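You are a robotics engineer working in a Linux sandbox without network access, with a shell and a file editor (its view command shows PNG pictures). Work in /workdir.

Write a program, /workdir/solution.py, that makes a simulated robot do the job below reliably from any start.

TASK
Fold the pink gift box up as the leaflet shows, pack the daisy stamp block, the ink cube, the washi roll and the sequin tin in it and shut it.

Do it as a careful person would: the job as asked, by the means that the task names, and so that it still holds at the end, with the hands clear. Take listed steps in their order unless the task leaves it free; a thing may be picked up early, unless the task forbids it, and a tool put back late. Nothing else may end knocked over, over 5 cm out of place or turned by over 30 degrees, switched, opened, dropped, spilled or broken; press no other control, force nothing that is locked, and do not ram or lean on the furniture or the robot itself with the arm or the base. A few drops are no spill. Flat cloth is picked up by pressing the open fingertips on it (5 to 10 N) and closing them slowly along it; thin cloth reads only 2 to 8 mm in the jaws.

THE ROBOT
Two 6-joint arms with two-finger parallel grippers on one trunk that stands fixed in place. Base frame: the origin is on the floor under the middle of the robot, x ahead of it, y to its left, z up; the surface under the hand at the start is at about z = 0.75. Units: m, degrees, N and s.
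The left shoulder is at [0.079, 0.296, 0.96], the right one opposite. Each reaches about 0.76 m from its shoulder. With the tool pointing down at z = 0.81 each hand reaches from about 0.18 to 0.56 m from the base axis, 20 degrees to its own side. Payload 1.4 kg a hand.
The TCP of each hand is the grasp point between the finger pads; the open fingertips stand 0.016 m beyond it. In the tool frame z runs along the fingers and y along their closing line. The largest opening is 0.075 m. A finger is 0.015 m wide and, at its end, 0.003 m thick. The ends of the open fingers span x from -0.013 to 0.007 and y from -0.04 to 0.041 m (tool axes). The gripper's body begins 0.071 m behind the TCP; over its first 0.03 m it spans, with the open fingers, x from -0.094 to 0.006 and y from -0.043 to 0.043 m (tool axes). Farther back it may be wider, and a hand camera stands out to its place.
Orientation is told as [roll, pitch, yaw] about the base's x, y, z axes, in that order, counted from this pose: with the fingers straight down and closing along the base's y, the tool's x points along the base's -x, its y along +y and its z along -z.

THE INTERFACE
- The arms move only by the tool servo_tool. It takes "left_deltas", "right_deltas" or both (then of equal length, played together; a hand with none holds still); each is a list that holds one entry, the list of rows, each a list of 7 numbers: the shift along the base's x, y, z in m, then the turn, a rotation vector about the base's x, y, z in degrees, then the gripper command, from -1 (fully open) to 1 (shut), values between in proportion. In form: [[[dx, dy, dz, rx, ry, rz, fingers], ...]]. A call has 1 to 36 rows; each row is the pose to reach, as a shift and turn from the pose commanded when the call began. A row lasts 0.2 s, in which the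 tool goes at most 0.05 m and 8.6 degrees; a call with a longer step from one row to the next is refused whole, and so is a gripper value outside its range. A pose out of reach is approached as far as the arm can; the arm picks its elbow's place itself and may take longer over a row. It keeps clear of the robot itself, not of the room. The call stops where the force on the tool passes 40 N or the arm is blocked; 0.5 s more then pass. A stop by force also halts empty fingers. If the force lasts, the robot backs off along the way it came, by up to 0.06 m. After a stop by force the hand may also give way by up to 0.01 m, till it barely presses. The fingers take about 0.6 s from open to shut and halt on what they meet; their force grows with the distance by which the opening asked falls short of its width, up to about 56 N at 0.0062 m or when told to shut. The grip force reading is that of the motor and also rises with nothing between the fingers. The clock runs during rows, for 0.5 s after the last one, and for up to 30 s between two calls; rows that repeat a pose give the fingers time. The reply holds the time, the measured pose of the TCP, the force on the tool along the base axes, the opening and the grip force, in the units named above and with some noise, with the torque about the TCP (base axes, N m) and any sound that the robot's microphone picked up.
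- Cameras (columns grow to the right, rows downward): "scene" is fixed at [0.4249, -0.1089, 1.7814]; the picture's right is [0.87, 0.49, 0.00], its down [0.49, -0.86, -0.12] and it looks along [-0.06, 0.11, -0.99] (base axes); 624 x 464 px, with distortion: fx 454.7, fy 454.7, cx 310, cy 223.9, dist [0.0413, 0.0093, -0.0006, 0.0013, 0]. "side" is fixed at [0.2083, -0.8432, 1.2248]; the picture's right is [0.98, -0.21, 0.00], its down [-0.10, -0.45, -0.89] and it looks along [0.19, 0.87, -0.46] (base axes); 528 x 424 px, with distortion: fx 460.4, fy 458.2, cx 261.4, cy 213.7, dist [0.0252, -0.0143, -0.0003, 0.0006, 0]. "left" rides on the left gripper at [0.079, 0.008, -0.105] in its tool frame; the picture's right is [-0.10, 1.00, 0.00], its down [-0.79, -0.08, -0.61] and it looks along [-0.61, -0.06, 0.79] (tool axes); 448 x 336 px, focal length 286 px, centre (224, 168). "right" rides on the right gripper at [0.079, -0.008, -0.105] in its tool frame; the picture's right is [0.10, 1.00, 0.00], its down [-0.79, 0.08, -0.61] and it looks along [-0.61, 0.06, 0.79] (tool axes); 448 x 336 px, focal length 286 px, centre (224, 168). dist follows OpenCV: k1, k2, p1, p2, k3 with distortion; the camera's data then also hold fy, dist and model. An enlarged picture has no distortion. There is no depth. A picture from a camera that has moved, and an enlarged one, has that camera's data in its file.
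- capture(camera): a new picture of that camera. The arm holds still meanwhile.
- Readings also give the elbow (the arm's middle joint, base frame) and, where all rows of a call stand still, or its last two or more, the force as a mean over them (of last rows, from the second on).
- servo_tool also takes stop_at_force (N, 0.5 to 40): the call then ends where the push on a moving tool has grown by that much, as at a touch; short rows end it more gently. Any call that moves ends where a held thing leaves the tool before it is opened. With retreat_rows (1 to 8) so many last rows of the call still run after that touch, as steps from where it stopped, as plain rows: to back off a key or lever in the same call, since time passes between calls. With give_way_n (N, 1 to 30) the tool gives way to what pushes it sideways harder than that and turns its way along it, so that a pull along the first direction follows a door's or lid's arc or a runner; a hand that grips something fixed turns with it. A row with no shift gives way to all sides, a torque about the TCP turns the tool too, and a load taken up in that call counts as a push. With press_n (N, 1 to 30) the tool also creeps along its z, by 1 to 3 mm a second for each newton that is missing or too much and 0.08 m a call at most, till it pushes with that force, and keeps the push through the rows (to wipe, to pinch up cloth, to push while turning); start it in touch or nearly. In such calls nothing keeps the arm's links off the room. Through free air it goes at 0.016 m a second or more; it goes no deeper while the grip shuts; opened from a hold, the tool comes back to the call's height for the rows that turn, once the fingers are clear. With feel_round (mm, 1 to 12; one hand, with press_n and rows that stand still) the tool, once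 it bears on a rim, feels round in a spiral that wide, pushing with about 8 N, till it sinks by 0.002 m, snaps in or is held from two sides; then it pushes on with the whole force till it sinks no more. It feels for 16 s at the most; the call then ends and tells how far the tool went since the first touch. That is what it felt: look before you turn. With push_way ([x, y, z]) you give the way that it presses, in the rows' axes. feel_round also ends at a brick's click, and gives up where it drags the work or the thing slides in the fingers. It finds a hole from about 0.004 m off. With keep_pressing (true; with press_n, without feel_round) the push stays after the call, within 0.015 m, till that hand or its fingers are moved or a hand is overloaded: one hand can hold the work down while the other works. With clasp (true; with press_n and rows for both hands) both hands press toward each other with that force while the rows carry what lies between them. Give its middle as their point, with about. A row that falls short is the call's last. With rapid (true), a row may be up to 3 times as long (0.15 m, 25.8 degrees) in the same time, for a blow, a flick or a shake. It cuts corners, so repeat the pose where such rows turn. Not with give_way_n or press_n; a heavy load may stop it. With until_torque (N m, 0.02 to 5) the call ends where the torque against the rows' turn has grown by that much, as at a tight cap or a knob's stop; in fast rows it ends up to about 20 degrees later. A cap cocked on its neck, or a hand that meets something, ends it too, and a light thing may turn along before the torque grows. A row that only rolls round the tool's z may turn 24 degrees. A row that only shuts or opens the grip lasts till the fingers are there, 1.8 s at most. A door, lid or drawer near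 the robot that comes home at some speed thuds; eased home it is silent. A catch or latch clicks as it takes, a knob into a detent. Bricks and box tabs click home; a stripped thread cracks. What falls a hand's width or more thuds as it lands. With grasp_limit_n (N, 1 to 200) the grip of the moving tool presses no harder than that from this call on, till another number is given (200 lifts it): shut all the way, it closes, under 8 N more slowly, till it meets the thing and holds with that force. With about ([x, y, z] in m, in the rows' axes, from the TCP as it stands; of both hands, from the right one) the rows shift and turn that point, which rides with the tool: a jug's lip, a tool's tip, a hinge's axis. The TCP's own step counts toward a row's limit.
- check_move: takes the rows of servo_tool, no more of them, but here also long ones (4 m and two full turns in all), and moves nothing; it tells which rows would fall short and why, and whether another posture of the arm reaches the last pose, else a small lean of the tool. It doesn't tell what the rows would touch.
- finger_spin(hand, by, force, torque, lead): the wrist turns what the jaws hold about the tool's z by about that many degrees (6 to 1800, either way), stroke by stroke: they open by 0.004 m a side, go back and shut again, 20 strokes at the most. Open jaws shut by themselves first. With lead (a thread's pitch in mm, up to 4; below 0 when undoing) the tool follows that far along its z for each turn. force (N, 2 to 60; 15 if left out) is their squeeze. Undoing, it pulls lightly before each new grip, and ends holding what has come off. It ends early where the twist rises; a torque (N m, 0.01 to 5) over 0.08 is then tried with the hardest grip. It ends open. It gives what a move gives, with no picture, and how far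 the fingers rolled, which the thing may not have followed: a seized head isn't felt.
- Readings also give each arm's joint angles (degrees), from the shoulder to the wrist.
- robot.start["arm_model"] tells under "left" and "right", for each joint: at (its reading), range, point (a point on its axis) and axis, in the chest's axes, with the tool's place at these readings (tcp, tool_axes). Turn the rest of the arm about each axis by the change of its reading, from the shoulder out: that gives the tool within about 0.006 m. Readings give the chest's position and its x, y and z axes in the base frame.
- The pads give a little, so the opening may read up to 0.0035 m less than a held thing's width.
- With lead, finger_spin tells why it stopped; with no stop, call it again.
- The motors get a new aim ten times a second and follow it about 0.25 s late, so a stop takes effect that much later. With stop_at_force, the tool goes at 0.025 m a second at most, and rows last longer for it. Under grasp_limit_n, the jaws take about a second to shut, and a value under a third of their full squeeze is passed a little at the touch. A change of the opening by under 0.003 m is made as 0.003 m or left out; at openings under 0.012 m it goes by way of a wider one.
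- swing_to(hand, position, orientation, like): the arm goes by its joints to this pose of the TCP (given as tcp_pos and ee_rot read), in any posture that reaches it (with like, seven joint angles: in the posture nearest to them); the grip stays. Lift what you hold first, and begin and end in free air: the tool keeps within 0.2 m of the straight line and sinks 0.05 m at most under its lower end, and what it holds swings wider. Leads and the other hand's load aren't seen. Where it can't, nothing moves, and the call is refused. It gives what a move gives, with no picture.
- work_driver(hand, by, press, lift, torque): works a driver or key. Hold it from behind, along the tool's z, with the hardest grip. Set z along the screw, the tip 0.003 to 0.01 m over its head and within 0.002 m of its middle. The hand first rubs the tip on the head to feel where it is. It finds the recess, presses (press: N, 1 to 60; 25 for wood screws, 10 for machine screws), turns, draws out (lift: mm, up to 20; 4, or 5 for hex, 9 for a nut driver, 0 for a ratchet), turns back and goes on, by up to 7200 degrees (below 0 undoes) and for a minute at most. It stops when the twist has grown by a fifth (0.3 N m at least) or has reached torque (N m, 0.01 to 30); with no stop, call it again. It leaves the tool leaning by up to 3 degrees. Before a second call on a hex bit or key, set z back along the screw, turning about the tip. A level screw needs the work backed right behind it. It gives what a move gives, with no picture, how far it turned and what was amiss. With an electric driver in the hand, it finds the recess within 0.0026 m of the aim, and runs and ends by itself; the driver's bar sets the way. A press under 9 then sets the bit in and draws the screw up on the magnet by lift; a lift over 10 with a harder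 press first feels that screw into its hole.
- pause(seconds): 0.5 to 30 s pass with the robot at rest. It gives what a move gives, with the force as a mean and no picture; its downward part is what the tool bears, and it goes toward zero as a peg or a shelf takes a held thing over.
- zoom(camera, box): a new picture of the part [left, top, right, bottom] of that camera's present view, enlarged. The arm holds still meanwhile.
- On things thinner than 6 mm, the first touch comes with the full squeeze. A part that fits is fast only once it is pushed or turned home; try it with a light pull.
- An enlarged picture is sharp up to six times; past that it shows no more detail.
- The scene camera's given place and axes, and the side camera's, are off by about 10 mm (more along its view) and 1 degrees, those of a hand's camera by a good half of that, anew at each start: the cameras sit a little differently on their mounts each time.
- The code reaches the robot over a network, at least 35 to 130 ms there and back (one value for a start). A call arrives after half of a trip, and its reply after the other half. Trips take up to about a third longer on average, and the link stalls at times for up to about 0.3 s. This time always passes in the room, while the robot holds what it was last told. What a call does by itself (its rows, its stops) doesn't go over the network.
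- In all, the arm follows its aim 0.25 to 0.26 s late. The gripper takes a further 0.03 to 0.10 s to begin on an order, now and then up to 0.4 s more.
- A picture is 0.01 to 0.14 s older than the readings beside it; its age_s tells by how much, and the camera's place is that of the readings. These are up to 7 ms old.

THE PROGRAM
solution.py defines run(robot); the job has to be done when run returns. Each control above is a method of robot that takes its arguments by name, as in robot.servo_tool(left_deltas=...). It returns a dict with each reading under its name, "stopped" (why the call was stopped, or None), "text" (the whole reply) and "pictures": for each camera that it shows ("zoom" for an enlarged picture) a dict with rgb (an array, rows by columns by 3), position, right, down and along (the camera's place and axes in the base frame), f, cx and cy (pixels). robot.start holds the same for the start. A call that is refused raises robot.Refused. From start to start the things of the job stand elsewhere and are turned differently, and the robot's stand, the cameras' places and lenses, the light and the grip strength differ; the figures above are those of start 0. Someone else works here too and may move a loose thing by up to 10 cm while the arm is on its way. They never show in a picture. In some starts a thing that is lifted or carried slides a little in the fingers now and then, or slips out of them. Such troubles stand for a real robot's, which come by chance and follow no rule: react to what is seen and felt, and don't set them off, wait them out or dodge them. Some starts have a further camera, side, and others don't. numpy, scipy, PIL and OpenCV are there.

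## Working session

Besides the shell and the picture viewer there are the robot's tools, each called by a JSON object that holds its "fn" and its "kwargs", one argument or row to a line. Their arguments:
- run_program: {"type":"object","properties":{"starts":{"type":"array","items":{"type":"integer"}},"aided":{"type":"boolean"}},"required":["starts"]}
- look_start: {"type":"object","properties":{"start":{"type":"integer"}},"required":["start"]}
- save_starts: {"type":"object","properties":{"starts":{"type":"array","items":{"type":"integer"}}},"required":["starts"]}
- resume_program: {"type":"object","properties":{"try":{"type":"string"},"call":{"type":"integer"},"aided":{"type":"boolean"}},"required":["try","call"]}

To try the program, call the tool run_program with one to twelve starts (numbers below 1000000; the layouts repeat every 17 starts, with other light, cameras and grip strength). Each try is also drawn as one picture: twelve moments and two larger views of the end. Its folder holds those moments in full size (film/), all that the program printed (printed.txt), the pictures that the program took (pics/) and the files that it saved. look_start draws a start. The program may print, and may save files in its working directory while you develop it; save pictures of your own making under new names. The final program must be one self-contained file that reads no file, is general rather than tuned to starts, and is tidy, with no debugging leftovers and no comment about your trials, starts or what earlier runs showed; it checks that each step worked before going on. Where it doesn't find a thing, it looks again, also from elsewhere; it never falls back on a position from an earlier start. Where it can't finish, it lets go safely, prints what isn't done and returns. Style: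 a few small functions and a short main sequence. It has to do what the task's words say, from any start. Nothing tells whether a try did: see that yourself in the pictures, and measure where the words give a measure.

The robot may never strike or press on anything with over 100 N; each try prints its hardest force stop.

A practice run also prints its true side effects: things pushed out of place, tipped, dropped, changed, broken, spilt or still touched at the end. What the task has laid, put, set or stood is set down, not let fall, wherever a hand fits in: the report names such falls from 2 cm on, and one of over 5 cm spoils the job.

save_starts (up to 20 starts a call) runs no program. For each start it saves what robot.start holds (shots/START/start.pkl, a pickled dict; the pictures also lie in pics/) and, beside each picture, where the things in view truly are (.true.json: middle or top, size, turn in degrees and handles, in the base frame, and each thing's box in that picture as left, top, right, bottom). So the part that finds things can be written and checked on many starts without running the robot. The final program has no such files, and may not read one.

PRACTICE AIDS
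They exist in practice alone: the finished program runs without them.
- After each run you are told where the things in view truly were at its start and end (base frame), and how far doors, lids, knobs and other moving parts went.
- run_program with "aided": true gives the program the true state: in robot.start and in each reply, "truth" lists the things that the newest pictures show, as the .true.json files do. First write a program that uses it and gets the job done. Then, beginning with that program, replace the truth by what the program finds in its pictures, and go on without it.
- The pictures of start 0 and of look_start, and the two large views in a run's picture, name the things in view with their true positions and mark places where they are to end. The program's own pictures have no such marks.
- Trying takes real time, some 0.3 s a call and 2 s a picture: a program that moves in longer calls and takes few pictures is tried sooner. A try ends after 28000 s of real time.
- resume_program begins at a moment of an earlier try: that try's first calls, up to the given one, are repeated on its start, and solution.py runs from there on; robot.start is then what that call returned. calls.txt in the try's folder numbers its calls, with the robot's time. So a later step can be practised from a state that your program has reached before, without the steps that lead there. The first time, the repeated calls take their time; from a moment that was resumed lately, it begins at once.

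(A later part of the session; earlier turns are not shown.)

```bash
cd /workdir && wc -l src/*.py && cat src/a_geom.py src/b_arm.py
```

```text
   80 src/a_geom.py
  294 src/b_arm.py
   69 src/c_box.py
  352 src/d_eye.py
   77 src/dev.py
  660 src/e_steps.py
 1532 total
"""Fold the pink gift box, pack the four craft things in it and shut it.

Lengths are in mm, angles in degrees, forces in N. The world frame is the robot's
base frame lifted to the table top.
"""
import re
from contextlib import suppress

import cv2
import numpy as np
from numpy.linalg import inv, norm
from scipy.optimize import least_squares
from scipy.spatial.distance import cdist
from scipy.spatial.transform import Rotation

X, Y, Z = np.eye(3)
DOWN = np.diag([-1.0, 1.0, -1.0])


class Stuck(Exception):
    """A step cannot be carried out."""


# ---------------------------------------------------------------- geometry

def world(metres):
    return np.array(metres) * 1000 - 750 * Z


def turn(axis, degrees):
    return cv2.Rodrigues(np.asarray(axis, float) * np.radians(degrees))[0]


def rotvec(R):
    return np.degrees(Rotation.from_matrix(R).as_rotvec())


def yaw_of(T):
    return np.degrees(np.arctan2(T[1, 0], T[0, 0]))


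def pose(at=(0, 0, 0), R=np.eye(3)):
    T = np.eye(4)
    T[:3, :3], T[:3, 3] = R, at
    return T


def about(point, axis, degrees):
    R = turn(axis, degrees)
    return pose(point - R @ point, R)


def nudge(x):
    return pose(x[:3], turn(x[3:], 1))


def between(A, B):
    """Shift and rotation vector that lead from pose A to pose B."""
    return np.r_[B[:3, 3] - A[:3, 3], rotvec(B[:3, :3] @ A[:3, :3].T)]


def advance(A, step):
    return pose(A[:3, 3] + step[:3], turn(step[3:], 1) @ A[:3, :3])


def apply(T, points):
    return np.asarray(points, float) @ T[:3, :3].T + T[:3, 3]


def sin(degrees):
    return np.sin(np.radians(degrees))


def cos(degrees):
    return np.cos(np.radians(degrees))


def stated_pose(picture):
    axes = np.c_[picture["right"], picture["down"], picture["along"]]
    return pose(world(picture["position"]), Rotation.from_matrix(axes).as_matrix())


# ---------------------------------------------------------------- the arms

JOINTS = [0, 1, 3, 4, 5, 6]
STIFFNESS = np.radians([80, 80, 80, 10, 10, 10]) * 1000  # N mm per degree
FRICTION = np.array([0.37, 0.31, 0.33, 0.8, 0.85, 0.9])  # degrees that a joint trails
FRICTION_PER_LEVER = np.array([0, 2.33, 2.3, 5, 5, 0]) / 1000
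SAG_PER_LEVER = np.array([0, 2.5, 0, 9, 13, 0]) / 1000
FLEX = np.array([0.06, 0.05, 0.05, 0.9, 1, 0.9]) / 1000  # degrees per N mm that the readings miss
BACKLASH = 0.11
MOST_LEAD = 30  # degrees by which a push may turn the commanded pose
# Spread of what is calibrated: joint zeros, joint gains, arm base, camera mount.
ERROR_SPREAD = np.r_[[1.5] * 3, [4] * 3, [0.5] * 6, [20] * 3, [1.5] * 3, [0.5] * 6]
TIPS = pose(16 * Z)
HAND = [(6, -43, -75), (6, 43, -75), (-97, -43, -75), (-97, 43, -75), (79, 0, -105)]
TRUNK = 188  # the hand has to stay ahead of this x
PARKED = np.array([-50, 10, 90, 75, 90, 0])


def in_short_steps(last, rows):
    steps = []
    for goal, fingers in rows:
        step = between(last, goal)
        n = int(max(norm(step[:3]) / 48, norm(step[3:]) / 8.2)) + 1
        steps += [(advance(last, step * (k + 1) / n), fingers) for k in range(n)]
        last = goal
    return steps


class Arm:
    """A soft arm, steered by where its fingertips truly are.

    Moves are given in `frame`. They lead the point between the fingertips or, with
    finger = 1 or -1, the tip on that side of the tool's y.
    """

    def __init__(self, robot, name):
        self.robot, self.name, self.reply = robot, name, robot.start
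        model, chest = robot.start["arm_model"][name], world(robot.start["chest position"])
        self.home, ranges, points, axes = (np.array(model[key])[JOINTS]
                                           for key in ("at", "range", "point", "axis"))
        self.low, self.high = ranges.T
        self.low[2] = 38  # a straighter elbow does not follow its commands
        self.points, self.axes = points * 1000 + chest, axes / norm(axes, axis=1)[:, None]
        tool_axes = Rotation.from_matrix(np.transpose(model["tool_axes"])).as_matrix()
        self.tool = self.command = pose(np.array(model["tcp"]) * 1000 + chest, tool_axes)
        self.mount = self.stated_mount = inv(self.tool) @ stated_pose(robot.start["pictures"][name])
        self.errors, self.frame = np.zeros(len(ERROR_SPREAD)), np.eye(4)
        self.q, self.way, self.trim = self.home.copy(), np.zeros(6), np.zeros(6)
        self.gap, self.finger, self.push, self.clicked = 75.0, 0, np.zeros(3), False
        self.rows, self.last_row, self.squeeze, self.adrift, self.other = [], (self.tool, -1), 25, False, None

    def chain(self, q):
        """The TCP as the robot reads it, and each joint's place and axis."""
        T, points, axes = np.eye(4), [], []
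        for point, axis, angle in zip(self.points, self.axes, q - self.home):
            points.append(apply(T, point))
            axes.append(T[:3, :3] @ axis)
            T = T @ about(point, axis, angle)
        return T @ self.tool, np.array(points), np.array(axes)

    def torques(self, q, point, force):
        T, points, axes = self.chain(q)
        return force @ np.cross(axes, apply(T, point) - points).T

    def true_tool(self, q, way=0, errors=None):
        e = self.errors if errors is None else errors
        slack = SAG_PER_LEVER * self.torques(q, (-44, 0, -120), -Z) - BACKLASH * way
        q = q + slack + e[:6] + e[6:12] * np.radians(q - self.home)
        return pose(400 * X) @ nudge(e[12:18]) @ pose(-400 * X) @ self.chain(q)[0]

    def true_camera(self, q, way, errors):
        return self.true_tool(q, way, errors) @ nudge(errors[18:]) @ self.mount

    def solve(self, goal, q, true=True):
        """Joint readings that bring the TCP to the goal, and what is then missing."""
        low, high = (self.low + 3, self.high - 3) if true else (self.low - 30, self.high + 30)
        for _ in range(40):
            T, points, axes = self.chain(q)
            miss = between(self.true_tool(q) if true else T, goal) * [1, 1, 1, 2, 2, 2]
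            if norm(miss) < 0.03:
                break
            J = np.c_[np.radians(np.cross(axes, T[:3, 3] - points)), 2 * axes].T
            for joint in (2, 5, 3, 0):
                step = np.linalg.solve(J.T @ J + 0.003 * np.eye(6), J.T @ miss)
                if q[joint] == (high if step[joint] > 0 else low)[joint]:
                    J[:, joint] = 0
            step /= max(1, abs(step).max() / 15)
            q = np.clip(q + step, low, high)
        return q, norm(miss)

    def reaches(self, T):
        q, miss = self.solve(T @ inv(TIPS), self.home)
        return miss < 1 and apply(self.chain(q)[0], HAND)[:, 0].min() > TRUNK

    def offset(self, point):
        """How far the hand's body truly is from where it is read, with the fingers at a point."""
        q = self.solve(pose(point, DOWN), self.home)[0]
        return apply(self.true_tool(q) - self.chain(q)[0], -75 * Z)

    def first_reachable(self, frame, points, turns):
        """The first of the turns in which the fingertips reach all points."""
        for R in turns:
            if all(self.reaches(frame @ pose(at, R)) for at in points):
                return R
        raise Stuck(f"the {self.name} hand cannot reach")

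    def heading(self, point):
        return np.degrees(np.arctan2(point[1] - self.points[0, 1], point[0] - self.points[0, 0]))

    def read(self, key):
        return np.array(self.reply[f"{self.name}_{key}"])

    def joints(self):
        R = Rotation.from_euler("xyz", self.read("ee_rot"), degrees=True).as_matrix() @ DOWN
        return self.solve(pose(world(self.read("tcp_pos")), R), self.read("joint angles")[JOINTS], False)[0]

    def opening(self):
        return self.read("opening") * 1000

    def led(self):
        return TIPS @ pose(self.finger * self.gap / 2 * Y)

    def aim(self, q=None):
        return inv(self.frame) @ self.true_tool(self.q if q is None else q) @ self.led()

    def at(self):
        return self.aim(self.joints() - FLEX * self.load())[:3, 3]

    def levers(self):
        """The joint torques for a push of 1 N along x, y and z."""
        return self.torques(self.q + self.errors[:6], self.led()[:3, 3], np.eye(3))

    def load(self):
        torques = self.push @ self.levers()
        return torques / max(1, norm(torques * (1 / STIFFNESS + FLEX) @ self.chain(self.q)[2]) / MOST_LEAD)

    def queue(self, q, grip=None):
        """Add a row that leads the joints by their friction and by the push that is wanted."""
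        self.way = np.clip(self.way + 12 * (q - self.q), -1, 1)
        self.trim *= np.exp(-abs(q - self.q) / 6)
        self.q = q
        lead = self.friction() * self.way + self.trim + self.load() * (1 / STIFFNESS + FLEX)
        goal = self.chain(np.clip(q + lead, self.low + 1, self.high - 1))[0]
        self.rows.append((goal, np.clip(1 - (self.gap if grip is None else grip) / 37.5, -1, 1)))

    def friction(self):
        return FRICTION + FRICTION_PER_LEVER * abs(self.torques(self.q, (-44, 0, -131), -Z))

    def plan(self, at=None, R=None, gap=None, push=None, grip=None, pace=12, rows=1):
        """Queue a straight move; what is left out stays. `grip` is an opening asked short of `gap`."""
        first, gap0, push0 = self.aim(), self.gap, self.push
        step = between(first, pose(first[:3, 3] if at is None else at, first[:3, :3] if R is None else R))
        gap = gap0 if gap is None else gap
        push = push0 if push is None else self.frame[:3, :3] @ push
        n = int(np.ceil(max(rows, norm(step[:3]) / pace, norm(step[3:]) / min(pace / 2.5, 8),
                            abs(gap - gap0) / min(pace, 20), norm((push - push0) / [1.2, 1.2, 4]))))
        for t in np.arange(1, n + 1) / n:
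            self.gap, self.push = gap0 + (gap - gap0) * t, push0 + (push - push0) * t
            q, miss = self.solve(self.frame @ advance(first, step * t) @ inv(self.led()), self.q)
            if miss > 2: log('IK short', self.name, round(miss), q)  #dev
            if miss > 15:
                raise Stuck(f"the {self.name} hand cannot reach")
            self.queue(q, grip)
        return self

    def play(self, squeeze=25):
        """Send the queued rows. Go on where card merely slid from the grip or the end is all but reached."""
        rows, self.rows, self.squeeze, stops = self.rows, [], squeeze, 0
        while rows:
            rows = in_short_steps(self.command, rows)
            self.last_row, done = rows[-1], self.send(rows[:36])
            (goal, fingers), rows, text = rows[done - 1], rows[done:], self.reply["text"]
            if re.search("left the tool|blocked", text) and stops < 3:
                step, stops = between(self.command, goal), stops + 1
                rows[:0] = [(advance(self.command, step * k / 8), fingers) for k in range(1, 9)]
            elif "would meet" in text and norm(between(self.command, self.last_row[0])) < 40:
                return
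            elif "would meet" in text or self.reply["stopped"]:
                self.q, self.push, self.way, self.trim = self.joints(), 0 * Z, np.zeros(6), np.zeros(6)
                self.last_row = self.command, fingers
                raise Stuck(f"the {self.name} arm was held up")

    def send(self, rows):
        """Make one call, keep track of the commanded pose and tell how many rows were played."""
        deltas = [np.r_[between(self.command, T) / [1e3, 1e3, 1e3, 1, 1, 1], fingers].tolist() for T, fingers in rows]
        self.reply = self.other.reply = self.robot.servo_tool(**{f"{self.name}_deltas": [deltas]},
                                                              grasp_limit_n=self.squeeze)
        remarks(self.reply)  #dev
        text, poses = self.reply["text"], [self.command, *(T for T, _ in rows)]
        ended = re.search(r"stopped in row (\d+)|row (\d+): the arm would meet[^;]*; short by ([\d.]+)", text)
        done = int(ended[1] or ended[2]) if ended else len(rows)
        self.command, self.clicked = poses[done], self.clicked or "click" in text
        self.adrift |= bool(self.reply["stopped"]) or "out of reach" in text
        if self.reply["stopped"]:
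            self.recover(poses[done - 1:done + 1])
        elif ended:
            back = between(poses[done], poses[done - 1])
            self.command = advance(poses[done], back * min(1, 1000 * float(ended[3]) / (norm(back[:3]) + 0.1)))
        return done

    def recover(self, step):
        """A stop sets both arms' commands to where they stood; the moving one has run on a little since."""
        first, last = (self.solve(T, self.q, False)[0] for T in step)
        run_on = np.clip(1.25 * (last - first), -self.friction(), self.friction())
        self.command, other, reply = self.chain(self.joints() - run_on)[0], self.other, self.reply
        other.command, other.adrift, other.rows = other.chain(other.joints())[0], True, [other.last_row]
        other.play(other.squeeze)
        self.reply = reply

    def go(self, *args, squeeze=25, **kwargs):
        self.plan(*args, **kwargs).play(squeeze)

    def follow(self, at, R=None, gap=None, more=0, least=-8, most=8):
        """A short move that pushes harder, within limits, as far as the card has kept the fingers from their aim."""
        axes = self.frame[:3, :3]
        levers = axes.T @ self.levers()
        give = np.radians(levers / STIFFNESS) @ levers.T + np.eye(3)
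        push = self.push @ axes + more + np.linalg.solve(give, self.aim()[:3, 3] - self.at())
        self.go(at, R, gap, np.clip(push, least, most), rows=2)

    def settle(self, within=1.2):
        """Trim away what friction has left between the aim and the readings."""
        for _ in range(3):
            if norm(self.at() - self.aim()[:3, 3]) < within:
                break
            miss, friction = self.q - self.joints(), self.friction()
            held = friction * self.way + self.trim + miss
            off = abs(miss) > [0.05, 0.05, 0.07, 0.12, 0.15, 0.3]
            self.way = np.where(off, np.sign(miss), self.way)
            trim = np.where(held * self.way > 0.6 * friction, held, 0.85 * friction * self.way)
            self.trim = np.where(off, np.clip(trim - friction * self.way, -friction, friction), self.trim)
            self.go()

    def swing(self, q, height):
        """Queue a move through free air, joint by joint, that stays above a height."""
        first = self.q
        n = int(abs(q - first).max() / 5) + 2
        for t in np.arange(1, n + 1) / n:
            self.queue(self.raised(first + (q - first) * (0.5 - cos(180 * t) / 2), height))

    def raised(self, q, height):
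        T = self.true_tool(q)
        return self.solve(pose(max(0, height - (T @ TIPS)[2, 3]) * Z) @ T, q)[0]

    def rise(self, height):
        """Go up into free air. After a stop the commanded pose is unknown, so it is set anew there."""
        self.push = 0 * Z
        self.swing(self.raised(self.q, height), -50)
        if self.adrift:
            self.play()
            position = self.command[:3, 3] / 1000 + 0.75 * Z
            orientation = Rotation.from_matrix(self.command[:3, :3] @ DOWN).as_euler("xyz", degrees=True)
            with suppress(self.robot.Refused):
                self.reply = self.robot.swing_to(hand=self.name, like=self.read("joint angles").tolist(),
                                                 position=position.tolist(), orientation=orientation.tolist())
                remarks(self.reply)  #dev
                self.adrift = False

    def travel(self, frame, at, R, gap, finger=0, height=100):
        """Rise, cross over at a safe height and come down to a pose in a new frame."""
        self.rise(height)
        self.frame, self.gap, self.finger = frame, gap, finger
        q, miss = self.solve(frame @ pose(at, R) @ inv(self.led()), self.home)
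        if miss > 15:
            raise Stuck(f"the {self.name} hand cannot reach")
        self.swing(self.raised(q, height), height)
        self.plan().go(at, R, rows=2)

    def ease(self):
        """Stop pushing, then stop gripping."""
        if self.push.any():
            self.go(push=0 * Z)
        if self.read("grasp_force") > 3:
            self.go(gap=min(75, self.opening() + 14), rows=3)

    def park(self):
        if abs(self.q - PARKED).max() > 1:
            self.ease()
            self.rise(200)
            self.gap = 75
            self.swing(PARKED, 180)
            self.play()

    def touch(self, **grip):
        """Come down until the fingers bear, and take where they stand as the aim."""
        x, y, z = self.aim()[:3, 3]
        for height in np.arange(z - 3, -30, -3):
            self.go((x, y, height), **grip)
            if self.read("ft_force")[2] > 2 and self.at()[2] - self.aim()[2, 3] > 4:
                self.q = self.joints()
                return
        raise Stuck("the fingers found nothing to bear on")
```

```bash
cd /workdir && cat src/e_steps.py | head -420
```

```text
# ---------------------------------------------------------------- getting ready

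UPRIGHT = 83  # the least angle of a side wall


def reaching(heading, out=25):
    """The hand leans out along a heading and closes across it."""
    return turn(Z, heading) @ turn(Y, -out) @ DOWN


def viewpoint(arm, target, out=10, sideways=0, spin=0, height=100):
    """A pose of the hand from which its camera looks at a point."""
    for more in *range(0, 50, 5), *range(-5, -40, -5):
        R = turn(Z, arm.heading(target)) @ turn(Y, -out - more) @ turn(X, sideways) @ turn(Z, spin) @ DOWN
        camera, sight = R @ (82, 0, -122) + height * Z, R @ (-0.5, 0, 0.87)
        at = target - camera + sight * camera[2] / sight[2] + height * Z
        if at[0] > 230 and arm.reaches(pose(at, R)):
            return at, R


def peer(bench, arm, target, height=100):
    """A view of a point from the hand's camera."""
    found = viewpoint(arm, target, height=height)
    if found:
        arm.travel(np.eye(4), *found, 75, height=height)
    return bench.hand_view(arm)


def inspect(bench, arm, name, target, height=100):
    """Let go of the box and measure a crease from a hand and then, with the arms clear, from above."""
    bench.let_go()
    view = peer(bench, arm, apply(bench.place, target), height)
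    arm.park()
    bench.look(name, view)


def until(bench, done, attempt, complaint, tries=3, crease=None):
    """Repeat an attempt till its result is seen; after a mishap let go and look afresh."""
    for _ in range(tries):
        if done():
            return
        try:
            attempt()
        except Stuck:
            log('MISHAP', complaint, '|', traceback.format_exc().splitlines()[-1][17:], re.findall(r', in (\w+)', traceback.format_exc())[2:])  #dev
            bench.let_go()
            bench.place = bench.search(bench.scene_view(), 32)
            bench.look(crease)
    if not done():
        raise Stuck(complaint)


def true_up(bench, arm, targets):
    leans = [(10, 0, 0), (15, -20, 50), (20, 0, 90), (5, 25, 40), (-10, 0, 0), (15, 20, -50), (20, 0, -90), (5, -25, -40)]

    def attempt():
        poses = [viewpoint(arm, apply(bench.place, y * Y), *angles) for y, angles in zip(targets * 4, leans)]
        calibrate(bench, arm, filter(None, poses))

    until(bench, lambda: arm.errors.any(), attempt, f"the {arm.name} hand could not be trued up")


def survey(bench):
    """Find the blank and the free part of the table: from above, failing that with each hand's help."""
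    bench.let_go()
    for arm in None, bench.right, bench.left:
        bench.place = bench.search(peer(bench, arm, 450 * X, 200) if arm else bench.scene_view())
        bench.let_go()
        with suppress(Stuck):
            find_blank(bench)
            return find_room(bench)
    raise Stuck("the flat box or the board was not found")


def prepare(bench):
    survey(bench)
    true_box(bench)  #dev
    true_up(bench, bench.right, (-130, 60, 90))
    true_up(bench, bench.left, (100, 130))


def hold(bench, arm, at, R, gap, force=27):
    """Press the card to the table with the fingertips, leaning out further where the reach is short."""
    axis = turn(Z, arm.heading(bench.place[:3, 3])) @ Y @ bench.place[:3, :3]
    R = arm.first_reachable(bench.place, [(*at, -8), (*at, 60)], (turn(axis, -out) @ R for out in range(0, 40, 4)))
    arm.travel(bench.place, (*at, 10), R, gap)
    arm.touch()
    arm.go(push=-force * Z)
    show(bench, arm, 'hold')  #dev


def drag(bench, arm, goal):
    """Slide the flat blank by its centre of weight; that cannot turn it."""
    hold(bench, arm, (0, -60), reaching(arm.heading(goal[:3, 3]) - yaw_of(bench.place), 0), 4, 16)
    first, way = arm.aim()[:3, 3], apply(inv(bench.place), goal[:3, 3])
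    arm.go(push=4.5 * way / norm(way) - 16 * Z)
    for t in [*np.linspace(0, 1, int(norm(way) / 10) + 2)[1:], 1, 1, 1, 1, 1]:
        if (first + way - arm.at()) @ way > 3 * norm(way):
            arm.follow(first + way * t, least=(-10, -10, -16), most=(10, 10, -16))
    show(bench, arm, 'dragged %s' % (arm.push @ arm.frame[:3, :3]).round())  #dev
    arm.plan(push=0 * Z).plan(first + way + 20 * Z).go(first + way + 80 * Z, gap=75)


def carry(bench, arm, goal, side=1):
    """Slide the box by a side wall; the grip also sets that wall upright."""
    at = np.array([96.5 * side, -20, 25])
    R = arm.first_reachable(bench.place, [at, at + 55 * Z],
                            (turn(Y, -out * side) @ turn(Z, 90) @ DOWN for out in range(0, 30, 5)))
    arm.travel(bench.place, at, R, 70, height=80)
    arm.settle(2)
    arm.go(gap=3, grip=0, squeeze=20)
    arm.frame = goal
    arm.go(at, R, grip=0, pace=8, squeeze=20)
    arm.plan(gap=45).plan(at + 35 * Z).go(at + 55 * Z, gap=75)


def move_box(bench, x, y, yaw, support=60, room=()):
    """Bring the box as near to a handy place as the table's edge, the leaflet and the board allow.

    `support` is how much table its middle needs toward the robot; `room` lists points that the fingers need.
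    """
    flat, R = bench.angles["far side"] + bench.angles["near side"] < UPRIGHT, turn(Z, yaw)
    card = on_rim(panel_poses(np.eye(4), bench.angles))
    outline = np.vstack([card, *room])
    x += bench.right.offset((x - 100, y, 30))[0]
    x = max(min(x, bench.far - (outline @ R[0]).max()), bench.edge + support)
    for aside in range(0, 100, 5):
        goal = pose((x, y - aside, 0), R)
        swept = [apply(advance(bench.place, between(bench.place, goal) * t), card) for t in (0.4, 0.7)]
        if cdist(np.vstack([*swept, apply(goal, outline)])[:, :2], bench.board).min() > (20 if flat else 14):
            break
    log('goal', round(x), round(y - aside), round(yaw))  #dev

    def there():
        off, clear = between(bench.place, goal), apply(bench.place, outline)[:, 0].max() < bench.far + 8
        return clear and (norm(off[:3]) < 30 if flat else norm(off[:3]) < 10 and abs(off[5]) < 3)

    def slide():
        bench.left.park()
        (drag if flat else carry)(bench, bench.right, goal)
        bench.place = goal
        bench.look(None, bench.hand_view(bench.right))

    until(bench, there, slide, "the box could not be slid into reach", 5)


# ---------------------------------------------------------------- folding with one hand

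def stand(arm, crease, foot, along, R, finger, sidestep):
    """Stand one fingertip on the card beside a crease, the other one beyond the panel's edge."""
    arm.travel(crease, (foot - sidestep, along, 10), R, 75, finger, height=70)
    arm.go((foot, along, 10), pace=6)
    arm.settle()
    arm.touch()
    return arm.at()[0]


def step_off(bench, name, foot, along, R):
    """Let go, and measure the panel from both its sides."""
    arm, views = bench.right, []
    arm.gap = arm.opening()
    arm.plan(push=-8 * Z).go(gap=75, push=-5 * Z, pace=6)
    arm.plan(push=0 * Z).plan((foot - 5, along, 62), R)
    for places in range(-15, 30, 10), range(100, 30, -10):
        x = next((x for x in places if arm.reaches(arm.frame @ pose((x, along, 75), R))), 30)
        arm.go((x, along, 75), pace=20)
        views.append(bench.hand_view(arm))
    bench.look(name, *views)


def stroke(bench, name, length, along, spin, roll, squeeze=16):
    """Clamp a panel between its edge and a fingertip on its parent, and roll the hand to raise it."""
    def tilted(degrees):
        return turn(Y, degrees) @ turn(Z, spin) @ DOWN

    def span(tilt):
        rise = min(length * sin(angle) + foot * sin(tilt), 0.98 * length)
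        return foot * cos(tilt) + np.sqrt(length ** 2 - rise ** 2)

    arm, angle, inner = bench.right, max(0, bench.angles[name]), -np.sign(spin)
    flat = angle < 10
    foot = min(70 - length * cos(angle) - HALF_CARD * sin(angle), 0.75 * length)
    foot = stand(arm, bench.crease(name), foot, along, tilted(-2.8 if flat else 2), inner, 0 if flat else 20)
    if flat:
        arm.finger = 0.3 * inner
        arm.go(push=-22 * Z)
        arm.go(grip=span(0) - 16, rows=4, squeeze=15)
        arm.q, arm.gap, arm.finger = arm.joints(), arm.opening(), inner
        show(bench, arm, 'clamp')  #dev
        arm.go(R=tilted(4), grip=arm.gap - 8, rows=6, squeeze=17)
    else:
        arm.plan(push=-22 * Z).go(gap=span(0))
    show(bench, arm, 'begun')  #dev
    for tilt in 4 + (roll - 4) * np.linspace(0.1, 1, 14) ** 1.5:
        arm.plan(R=tilted(tilt), gap=span(tilt), grip=span(tilt) - 8)
    arm.play(squeeze)
    show(bench, arm, 'roll')  #dev
    if angle > 35:
        bench.robot.pause(seconds=8)
    step_off(bench, name, foot, along, tilted(0))


def lay_over(bench, name, length, along, spin, over):
    """Stand one finger clear of a raised panel, lay the panel over with the other and let the crease set."""
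    def across(degrees):
        x = foot * (1 + 0.63 * cos(degrees)) + np.interp(degrees, (125, 150), (1.5, 4))
        z = foot * 0.63 * sin(degrees) - HALF_CARD * (1 + cos(degrees))
        return dict(R=turn(Y, np.degrees(np.arctan2(z, x))) @ turn(Z, spin) @ DOWN, gap=min(75, np.hypot(x, z)))

    arm, angle, upright = bench.right, bench.angles[name], turn(Y, 6) @ turn(Z, spin) @ DOWN
    foot = stand(arm, bench.crease(name), min(57, 70 - length * cos(angle)), along, upright, -np.sign(spin), 15)
    arm.plan(push=-27 * Z)
    for degrees in np.linspace(angle - 5, over, 14):
        arm.plan(**across(degrees))
    arm.play(squeeze=20)
    show(bench, arm, 'over %d' % over)  #dev
    bench.robot.pause(seconds=15)
    step_off(bench, name, foot - 5, along, upright)


def fold_up(bench, name, grasp, least, over, place, roll=40):
    """Work a panel up till it stays at the least angle; card springs back, so it is bent further than that."""
    overs = iter(range(over, 360, 6))

    def attempt():
        move_box(bench, *place)
        if bench.angles[name] > grasp[0] + 8:
            lay_over(bench, name, *grasp, min(next(overs), 170))
        else:
            stroke(bench, name, *grasp, roll)

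    until(bench, lambda: bench.angles[name] > least, attempt, f"the {name} would not stand up", 11, name)


def fold_sides(bench):
    first_place = 400, min(-170, bench.place[1, 3]), yaw_of(bench.place), 100, [(160, -30, 0)]
    fold_up(bench, "far side", (48, 30, -90), UPRIGHT, 155, first_place, roll=54)
    fold_up(bench, "near side", (48, -30, 90), UPRIGHT, 155, (390, -215, -11, 105, [(-20, 225, 0)]))


def fold_lid_flaps(bench):
    fold_up(bench, "far wing", (39.7, 225, 90), 89, 161, (380, -150, 0, 75, [(150, -225, 0)]))
    fold_up(bench, "near wing", (39.7, -225, -90), 89, 161, (380, -150, 0, 100))
    fold_up(bench, "flap", (39, 15, -90), 63, 120, (380, -150, 0, 100))


# ---------------------------------------------------------------- folding with both hands

def sweep_ear(bench, arm, sx, sy):
    """Sweep an ear round with one finger and pinch it toward its side wall."""
    out, inward, reach, over = sy * Y, -sx * X, 42, 145
    hinge = np.array([96.5 * sx, 89.3 * sy, 16])
    start = hinge + reach * out - 30 * inward
    R = arm.first_reachable(bench.place, [start - 12 * inward + 50 * Z, hinge + reach * (0.3 * inward - 0.8 * out)],
                            (turn(Y, -lean) @ turn(Z, spin * sy) @ turn(Y, 21) @ DOWN
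                             for lean in sorted(range(-12, 40, 4), key=abs) for spin in range(90, 60, -5)))
    start -= inward * max(0, -40 * R[:, 2] @ inward)
    arm.travel(bench.place, start - 60 * R[:, 2], R, 12, sx * sy, height=85)
    arm.go(start)
    arm.settle(2)
    show(bench, arm, 'ear %s' % rotvec(R @ DOWN).round())  #dev
    for angle in np.linspace(0, over, 11):
        tip = hinge + reach * (cos(angle - 2) * out + sin(angle - 2) * inward)
        backing = hinge + 32 * Z - 20 * out - np.interp(angle, (120, over), (22, 3)) * inward
        arm.plan(tip, gap=abs((tip - backing) @ R[:, 1]),
                 push=1.5 * (cos(min(angle, 90)) * inward - sin(angle) * out), pace=8)
    arm.play()
    show(bench, arm, 'swept')  #dev
    bench.robot.pause(seconds=10)
    arm.plan(hinge + 5 * out + 45 * inward, gap=70, push=0 * Z).go(hinge + 80 * out + 45 * inward + 60 * Z, gap=75)


def straighten(bench, side):
    """Set a side wall upright again if it has been bent out."""
    name = "far side" if side > 0 else "near side"
    if bench.angles[name] < UPRIGHT - 3:
        bench.let_go()
        carry(bench, bench.right, bench.place, side)
        inspect(bench, bench.right, name, 0 * Z)


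def fold_ear(bench, name):
    """The hand at that end folds an ear in while the other one holds the blank down."""
    sx, sy = (1 if word in name else -1 for word in ("far", "front"))
    arm, holder = (bench.left, bench.right)[::sy]

    def attempt():
        move_box(bench, 384 - 6 * sy, -215, -11, 50, [(145 * sx, 135 * sy, 0), (-20, 225, 0)])
        if not holder.push.any():
            arm.park()
            hold(bench, holder, (15, -118 * sy), turn(X, 20 * sy) @ turn(Z, 90 * sy) @ DOWN, 60)
            bench.look(None, bench.hand_view(holder))
        sweep_ear(bench, arm, sx, sy)
        bench.angles[name] = 86
        bench.look(name, peer(bench, arm, apply(bench.place, (100 * sx + 20, 130 * sy, 0)), 90))
        straighten(bench, sx)

    until(bench, lambda: bench.angles[name] > 72, attempt, f"the {name} would not stay in", 4, name)


def fold_ears(bench):
    for end in "back", "front":
        fold_ear(bench, f"near {end} ear")
        fold_ear(bench, f"far {end} ear")
        bench.let_go()


def toward(degrees):
    return cos(degrees) * Y + sin(degrees) * Z


def lean(degrees, out=22):
    """The hand closes along the box and leans toward its front."""
    return turn(X, -degrees) @ turn(Y, -out) @ DOWN


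FRONT_HINGE = np.array([-20, 86.5, HALF_CARD])


def raise_front(arm, first):
    """Slip a finger under the inner wall and raise the front wall by it."""
    def under(front):
        return FRONT_HINGE + 48.2 * toward(front) + 30 * toward(front + 35) + 4 * toward(front - 55)

    start, before = under(first) if first > 10 else FRONT_HINGE + (0, 78, 6), 0 * Z
    arm.travel(arm.other.frame, start + 31 * Y, lean(41), 0, -1)
    arm.settle()
    arm.go(start, pace=6)
    show(None, arm, 'under')  #dev
    for front in np.arange(90, first - 5, -9)[::-1]:
        push, gap = 2.5 * toward(front + 100), np.interp(front, (45, 90), (0, 50))
        arm.follow(under(front), lean(min(50, 41 + front / 3)), gap, push - before, (-1.5, -6, -16), (1.5, 1, 5))
        before = push
        if front % 45 == 0: show(None, arm, front)  #dev


def raise_front_again(arm, first):
    """Push a front wall upright that has sprung back with its inner wall already folded over."""
    def outside(front):
        return FRONT_HINGE + 30 * toward(front) + 2 * toward(front - 90)

    arm.travel(arm.other.frame, outside(first) + 45 * Y, lean(52), 60, 1)
    arm.settle()
    for front in np.linspace(first, 90, 6):
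        arm.plan(outside(front), pace=6)
    arm.go(push=-3 * Y)
    show(None, arm, 'again')  #dev
    arm.finger = -1


def roll_over(arm, first):
    """Roll the inner wall over the ears, while the other finger comes up behind the front wall."""
    before = -2.5 * Y
    for over in range(first, 214, 8):
        at = FRONT_HINGE + 48.2 * Z + 6.6 * toward(min(over, 185)) + 28 * toward(over) + 3 * toward(over - 90)
        tilt = np.interp(over, (115, 150, 185, 213), (50, 45, 33, 18))
        gap = (89 + np.interp(over, (115, 150, 185), (15, 6, 0)) - at[1]) / cos(tilt)
        push = -3.5 * Y - np.interp(over, (115, 180, 200, 213), (2, 5, 8, 7)) * Z
        arm.follow(at, lean(tilt), gap, push - before, (-1.5, -6, -12), (1.5, -2.5, 0))
        before = push
        if over in (149, 181, 213): show(None, arm, (over, (arm.push @ arm.frame[:3, :3]).round().astype(int).tolist()))  #dev


def click_tabs(arm):
    """Pinch the double wall at its foot, then wipe it down till the tabs click into their slots."""
    R = arm.first_reachable(arm.frame, [(-20, 75, 35)], (lean(0, out) for out in range(22, 45, 4)))
    arm.finger, arm.q, arm.clicked = 1, arm.joints(), False
    arm.go((-20, 88, 24), R, 30, -3 * Z, rows=8)
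    show(None, arm, 'upright')  #dev
    for force in (10, 18, 26):
        if arm.at()[2] > 12:
            arm.go((-20, 88, 8), push=-force * Z, pace=4)
            show(None, arm, 'low')  #dev
    for grip in (8.5, 7.5, 9.5, 6.5):
        arm.go(gap=10, push=-3 * Z, grip=4, rows=10, squeeze=35)
        show(None, arm, 'squeezed')  #dev
        if arm.opening() < 6:
            raise Stuck("the double wall is not between the fingers")
        arm.plan(gap=16, grip=16, rows=3).go((-20, 88, 30), push=4 * Z, pace=5)
        arm.go(gap=10, push=0 * Z, grip=grip, rows=5)
        show(None, arm, 'gripped')  #dev
        arm.go((-20, 88, 10), push=-22 * Z, grip=grip, rows=12)
        show(None, arm, 'drawn')  #dev
        arm.go(push=0 * Z, grip=grip)
        if arm.clicked:
            break
    arm.finger = 0
    arm.go((-20, 83, 20), gap=44)


def fold_front(bench):
    def attempt():
        until(bench, lambda: bench.angles["front"] + bench.angles["top"] > 14,
              lambda: stroke(bench, "top", 51.8, -25, 90, roll=48, squeeze=9), "the inner wall's edge would not lift", 6, "top")
        hold(bench, bench.right, (-20, -40), turn(X, 22) @ DOWN, 4)
        sprung = bench.angles["top"] + bench.angles["inner"] > 80
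        (raise_front_again if sprung else raise_front)(bench.left, max(0, bench.angles["front"]))
        roll_over(bench.left, 181 if sprung else 133)
        click_tabs(bench.left)
        bench.angles.update(dict.fromkeys(("near side", "far side", "near front ear", "far front ear"), 89))
        inspect(bench, bench.left, "front", 50 * Y)

    until(bench, lambda: bench.angles["front"] > 80, attempt, "the front wall did not lock", 4, "front")
    bench.angles.update(top=82, inner=97)


def on_lid(back, lid, along, under=0):
    """A point of the lid, so far along from its hinge and under its middle plane."""
    out = 180 - back - lid
    return HALF_CARD * Z - 86.5 * Y + 48.2 * toward(180 - back) + along * toward(out) + under * toward(out - 90)


def raise_back(bench):
    """Lift the lid by its flap, so that the back wall's crease takes a set."""
    arm = bench.right

    def grip(back, depth=20):
        flap = bench.angles["flap"]
```

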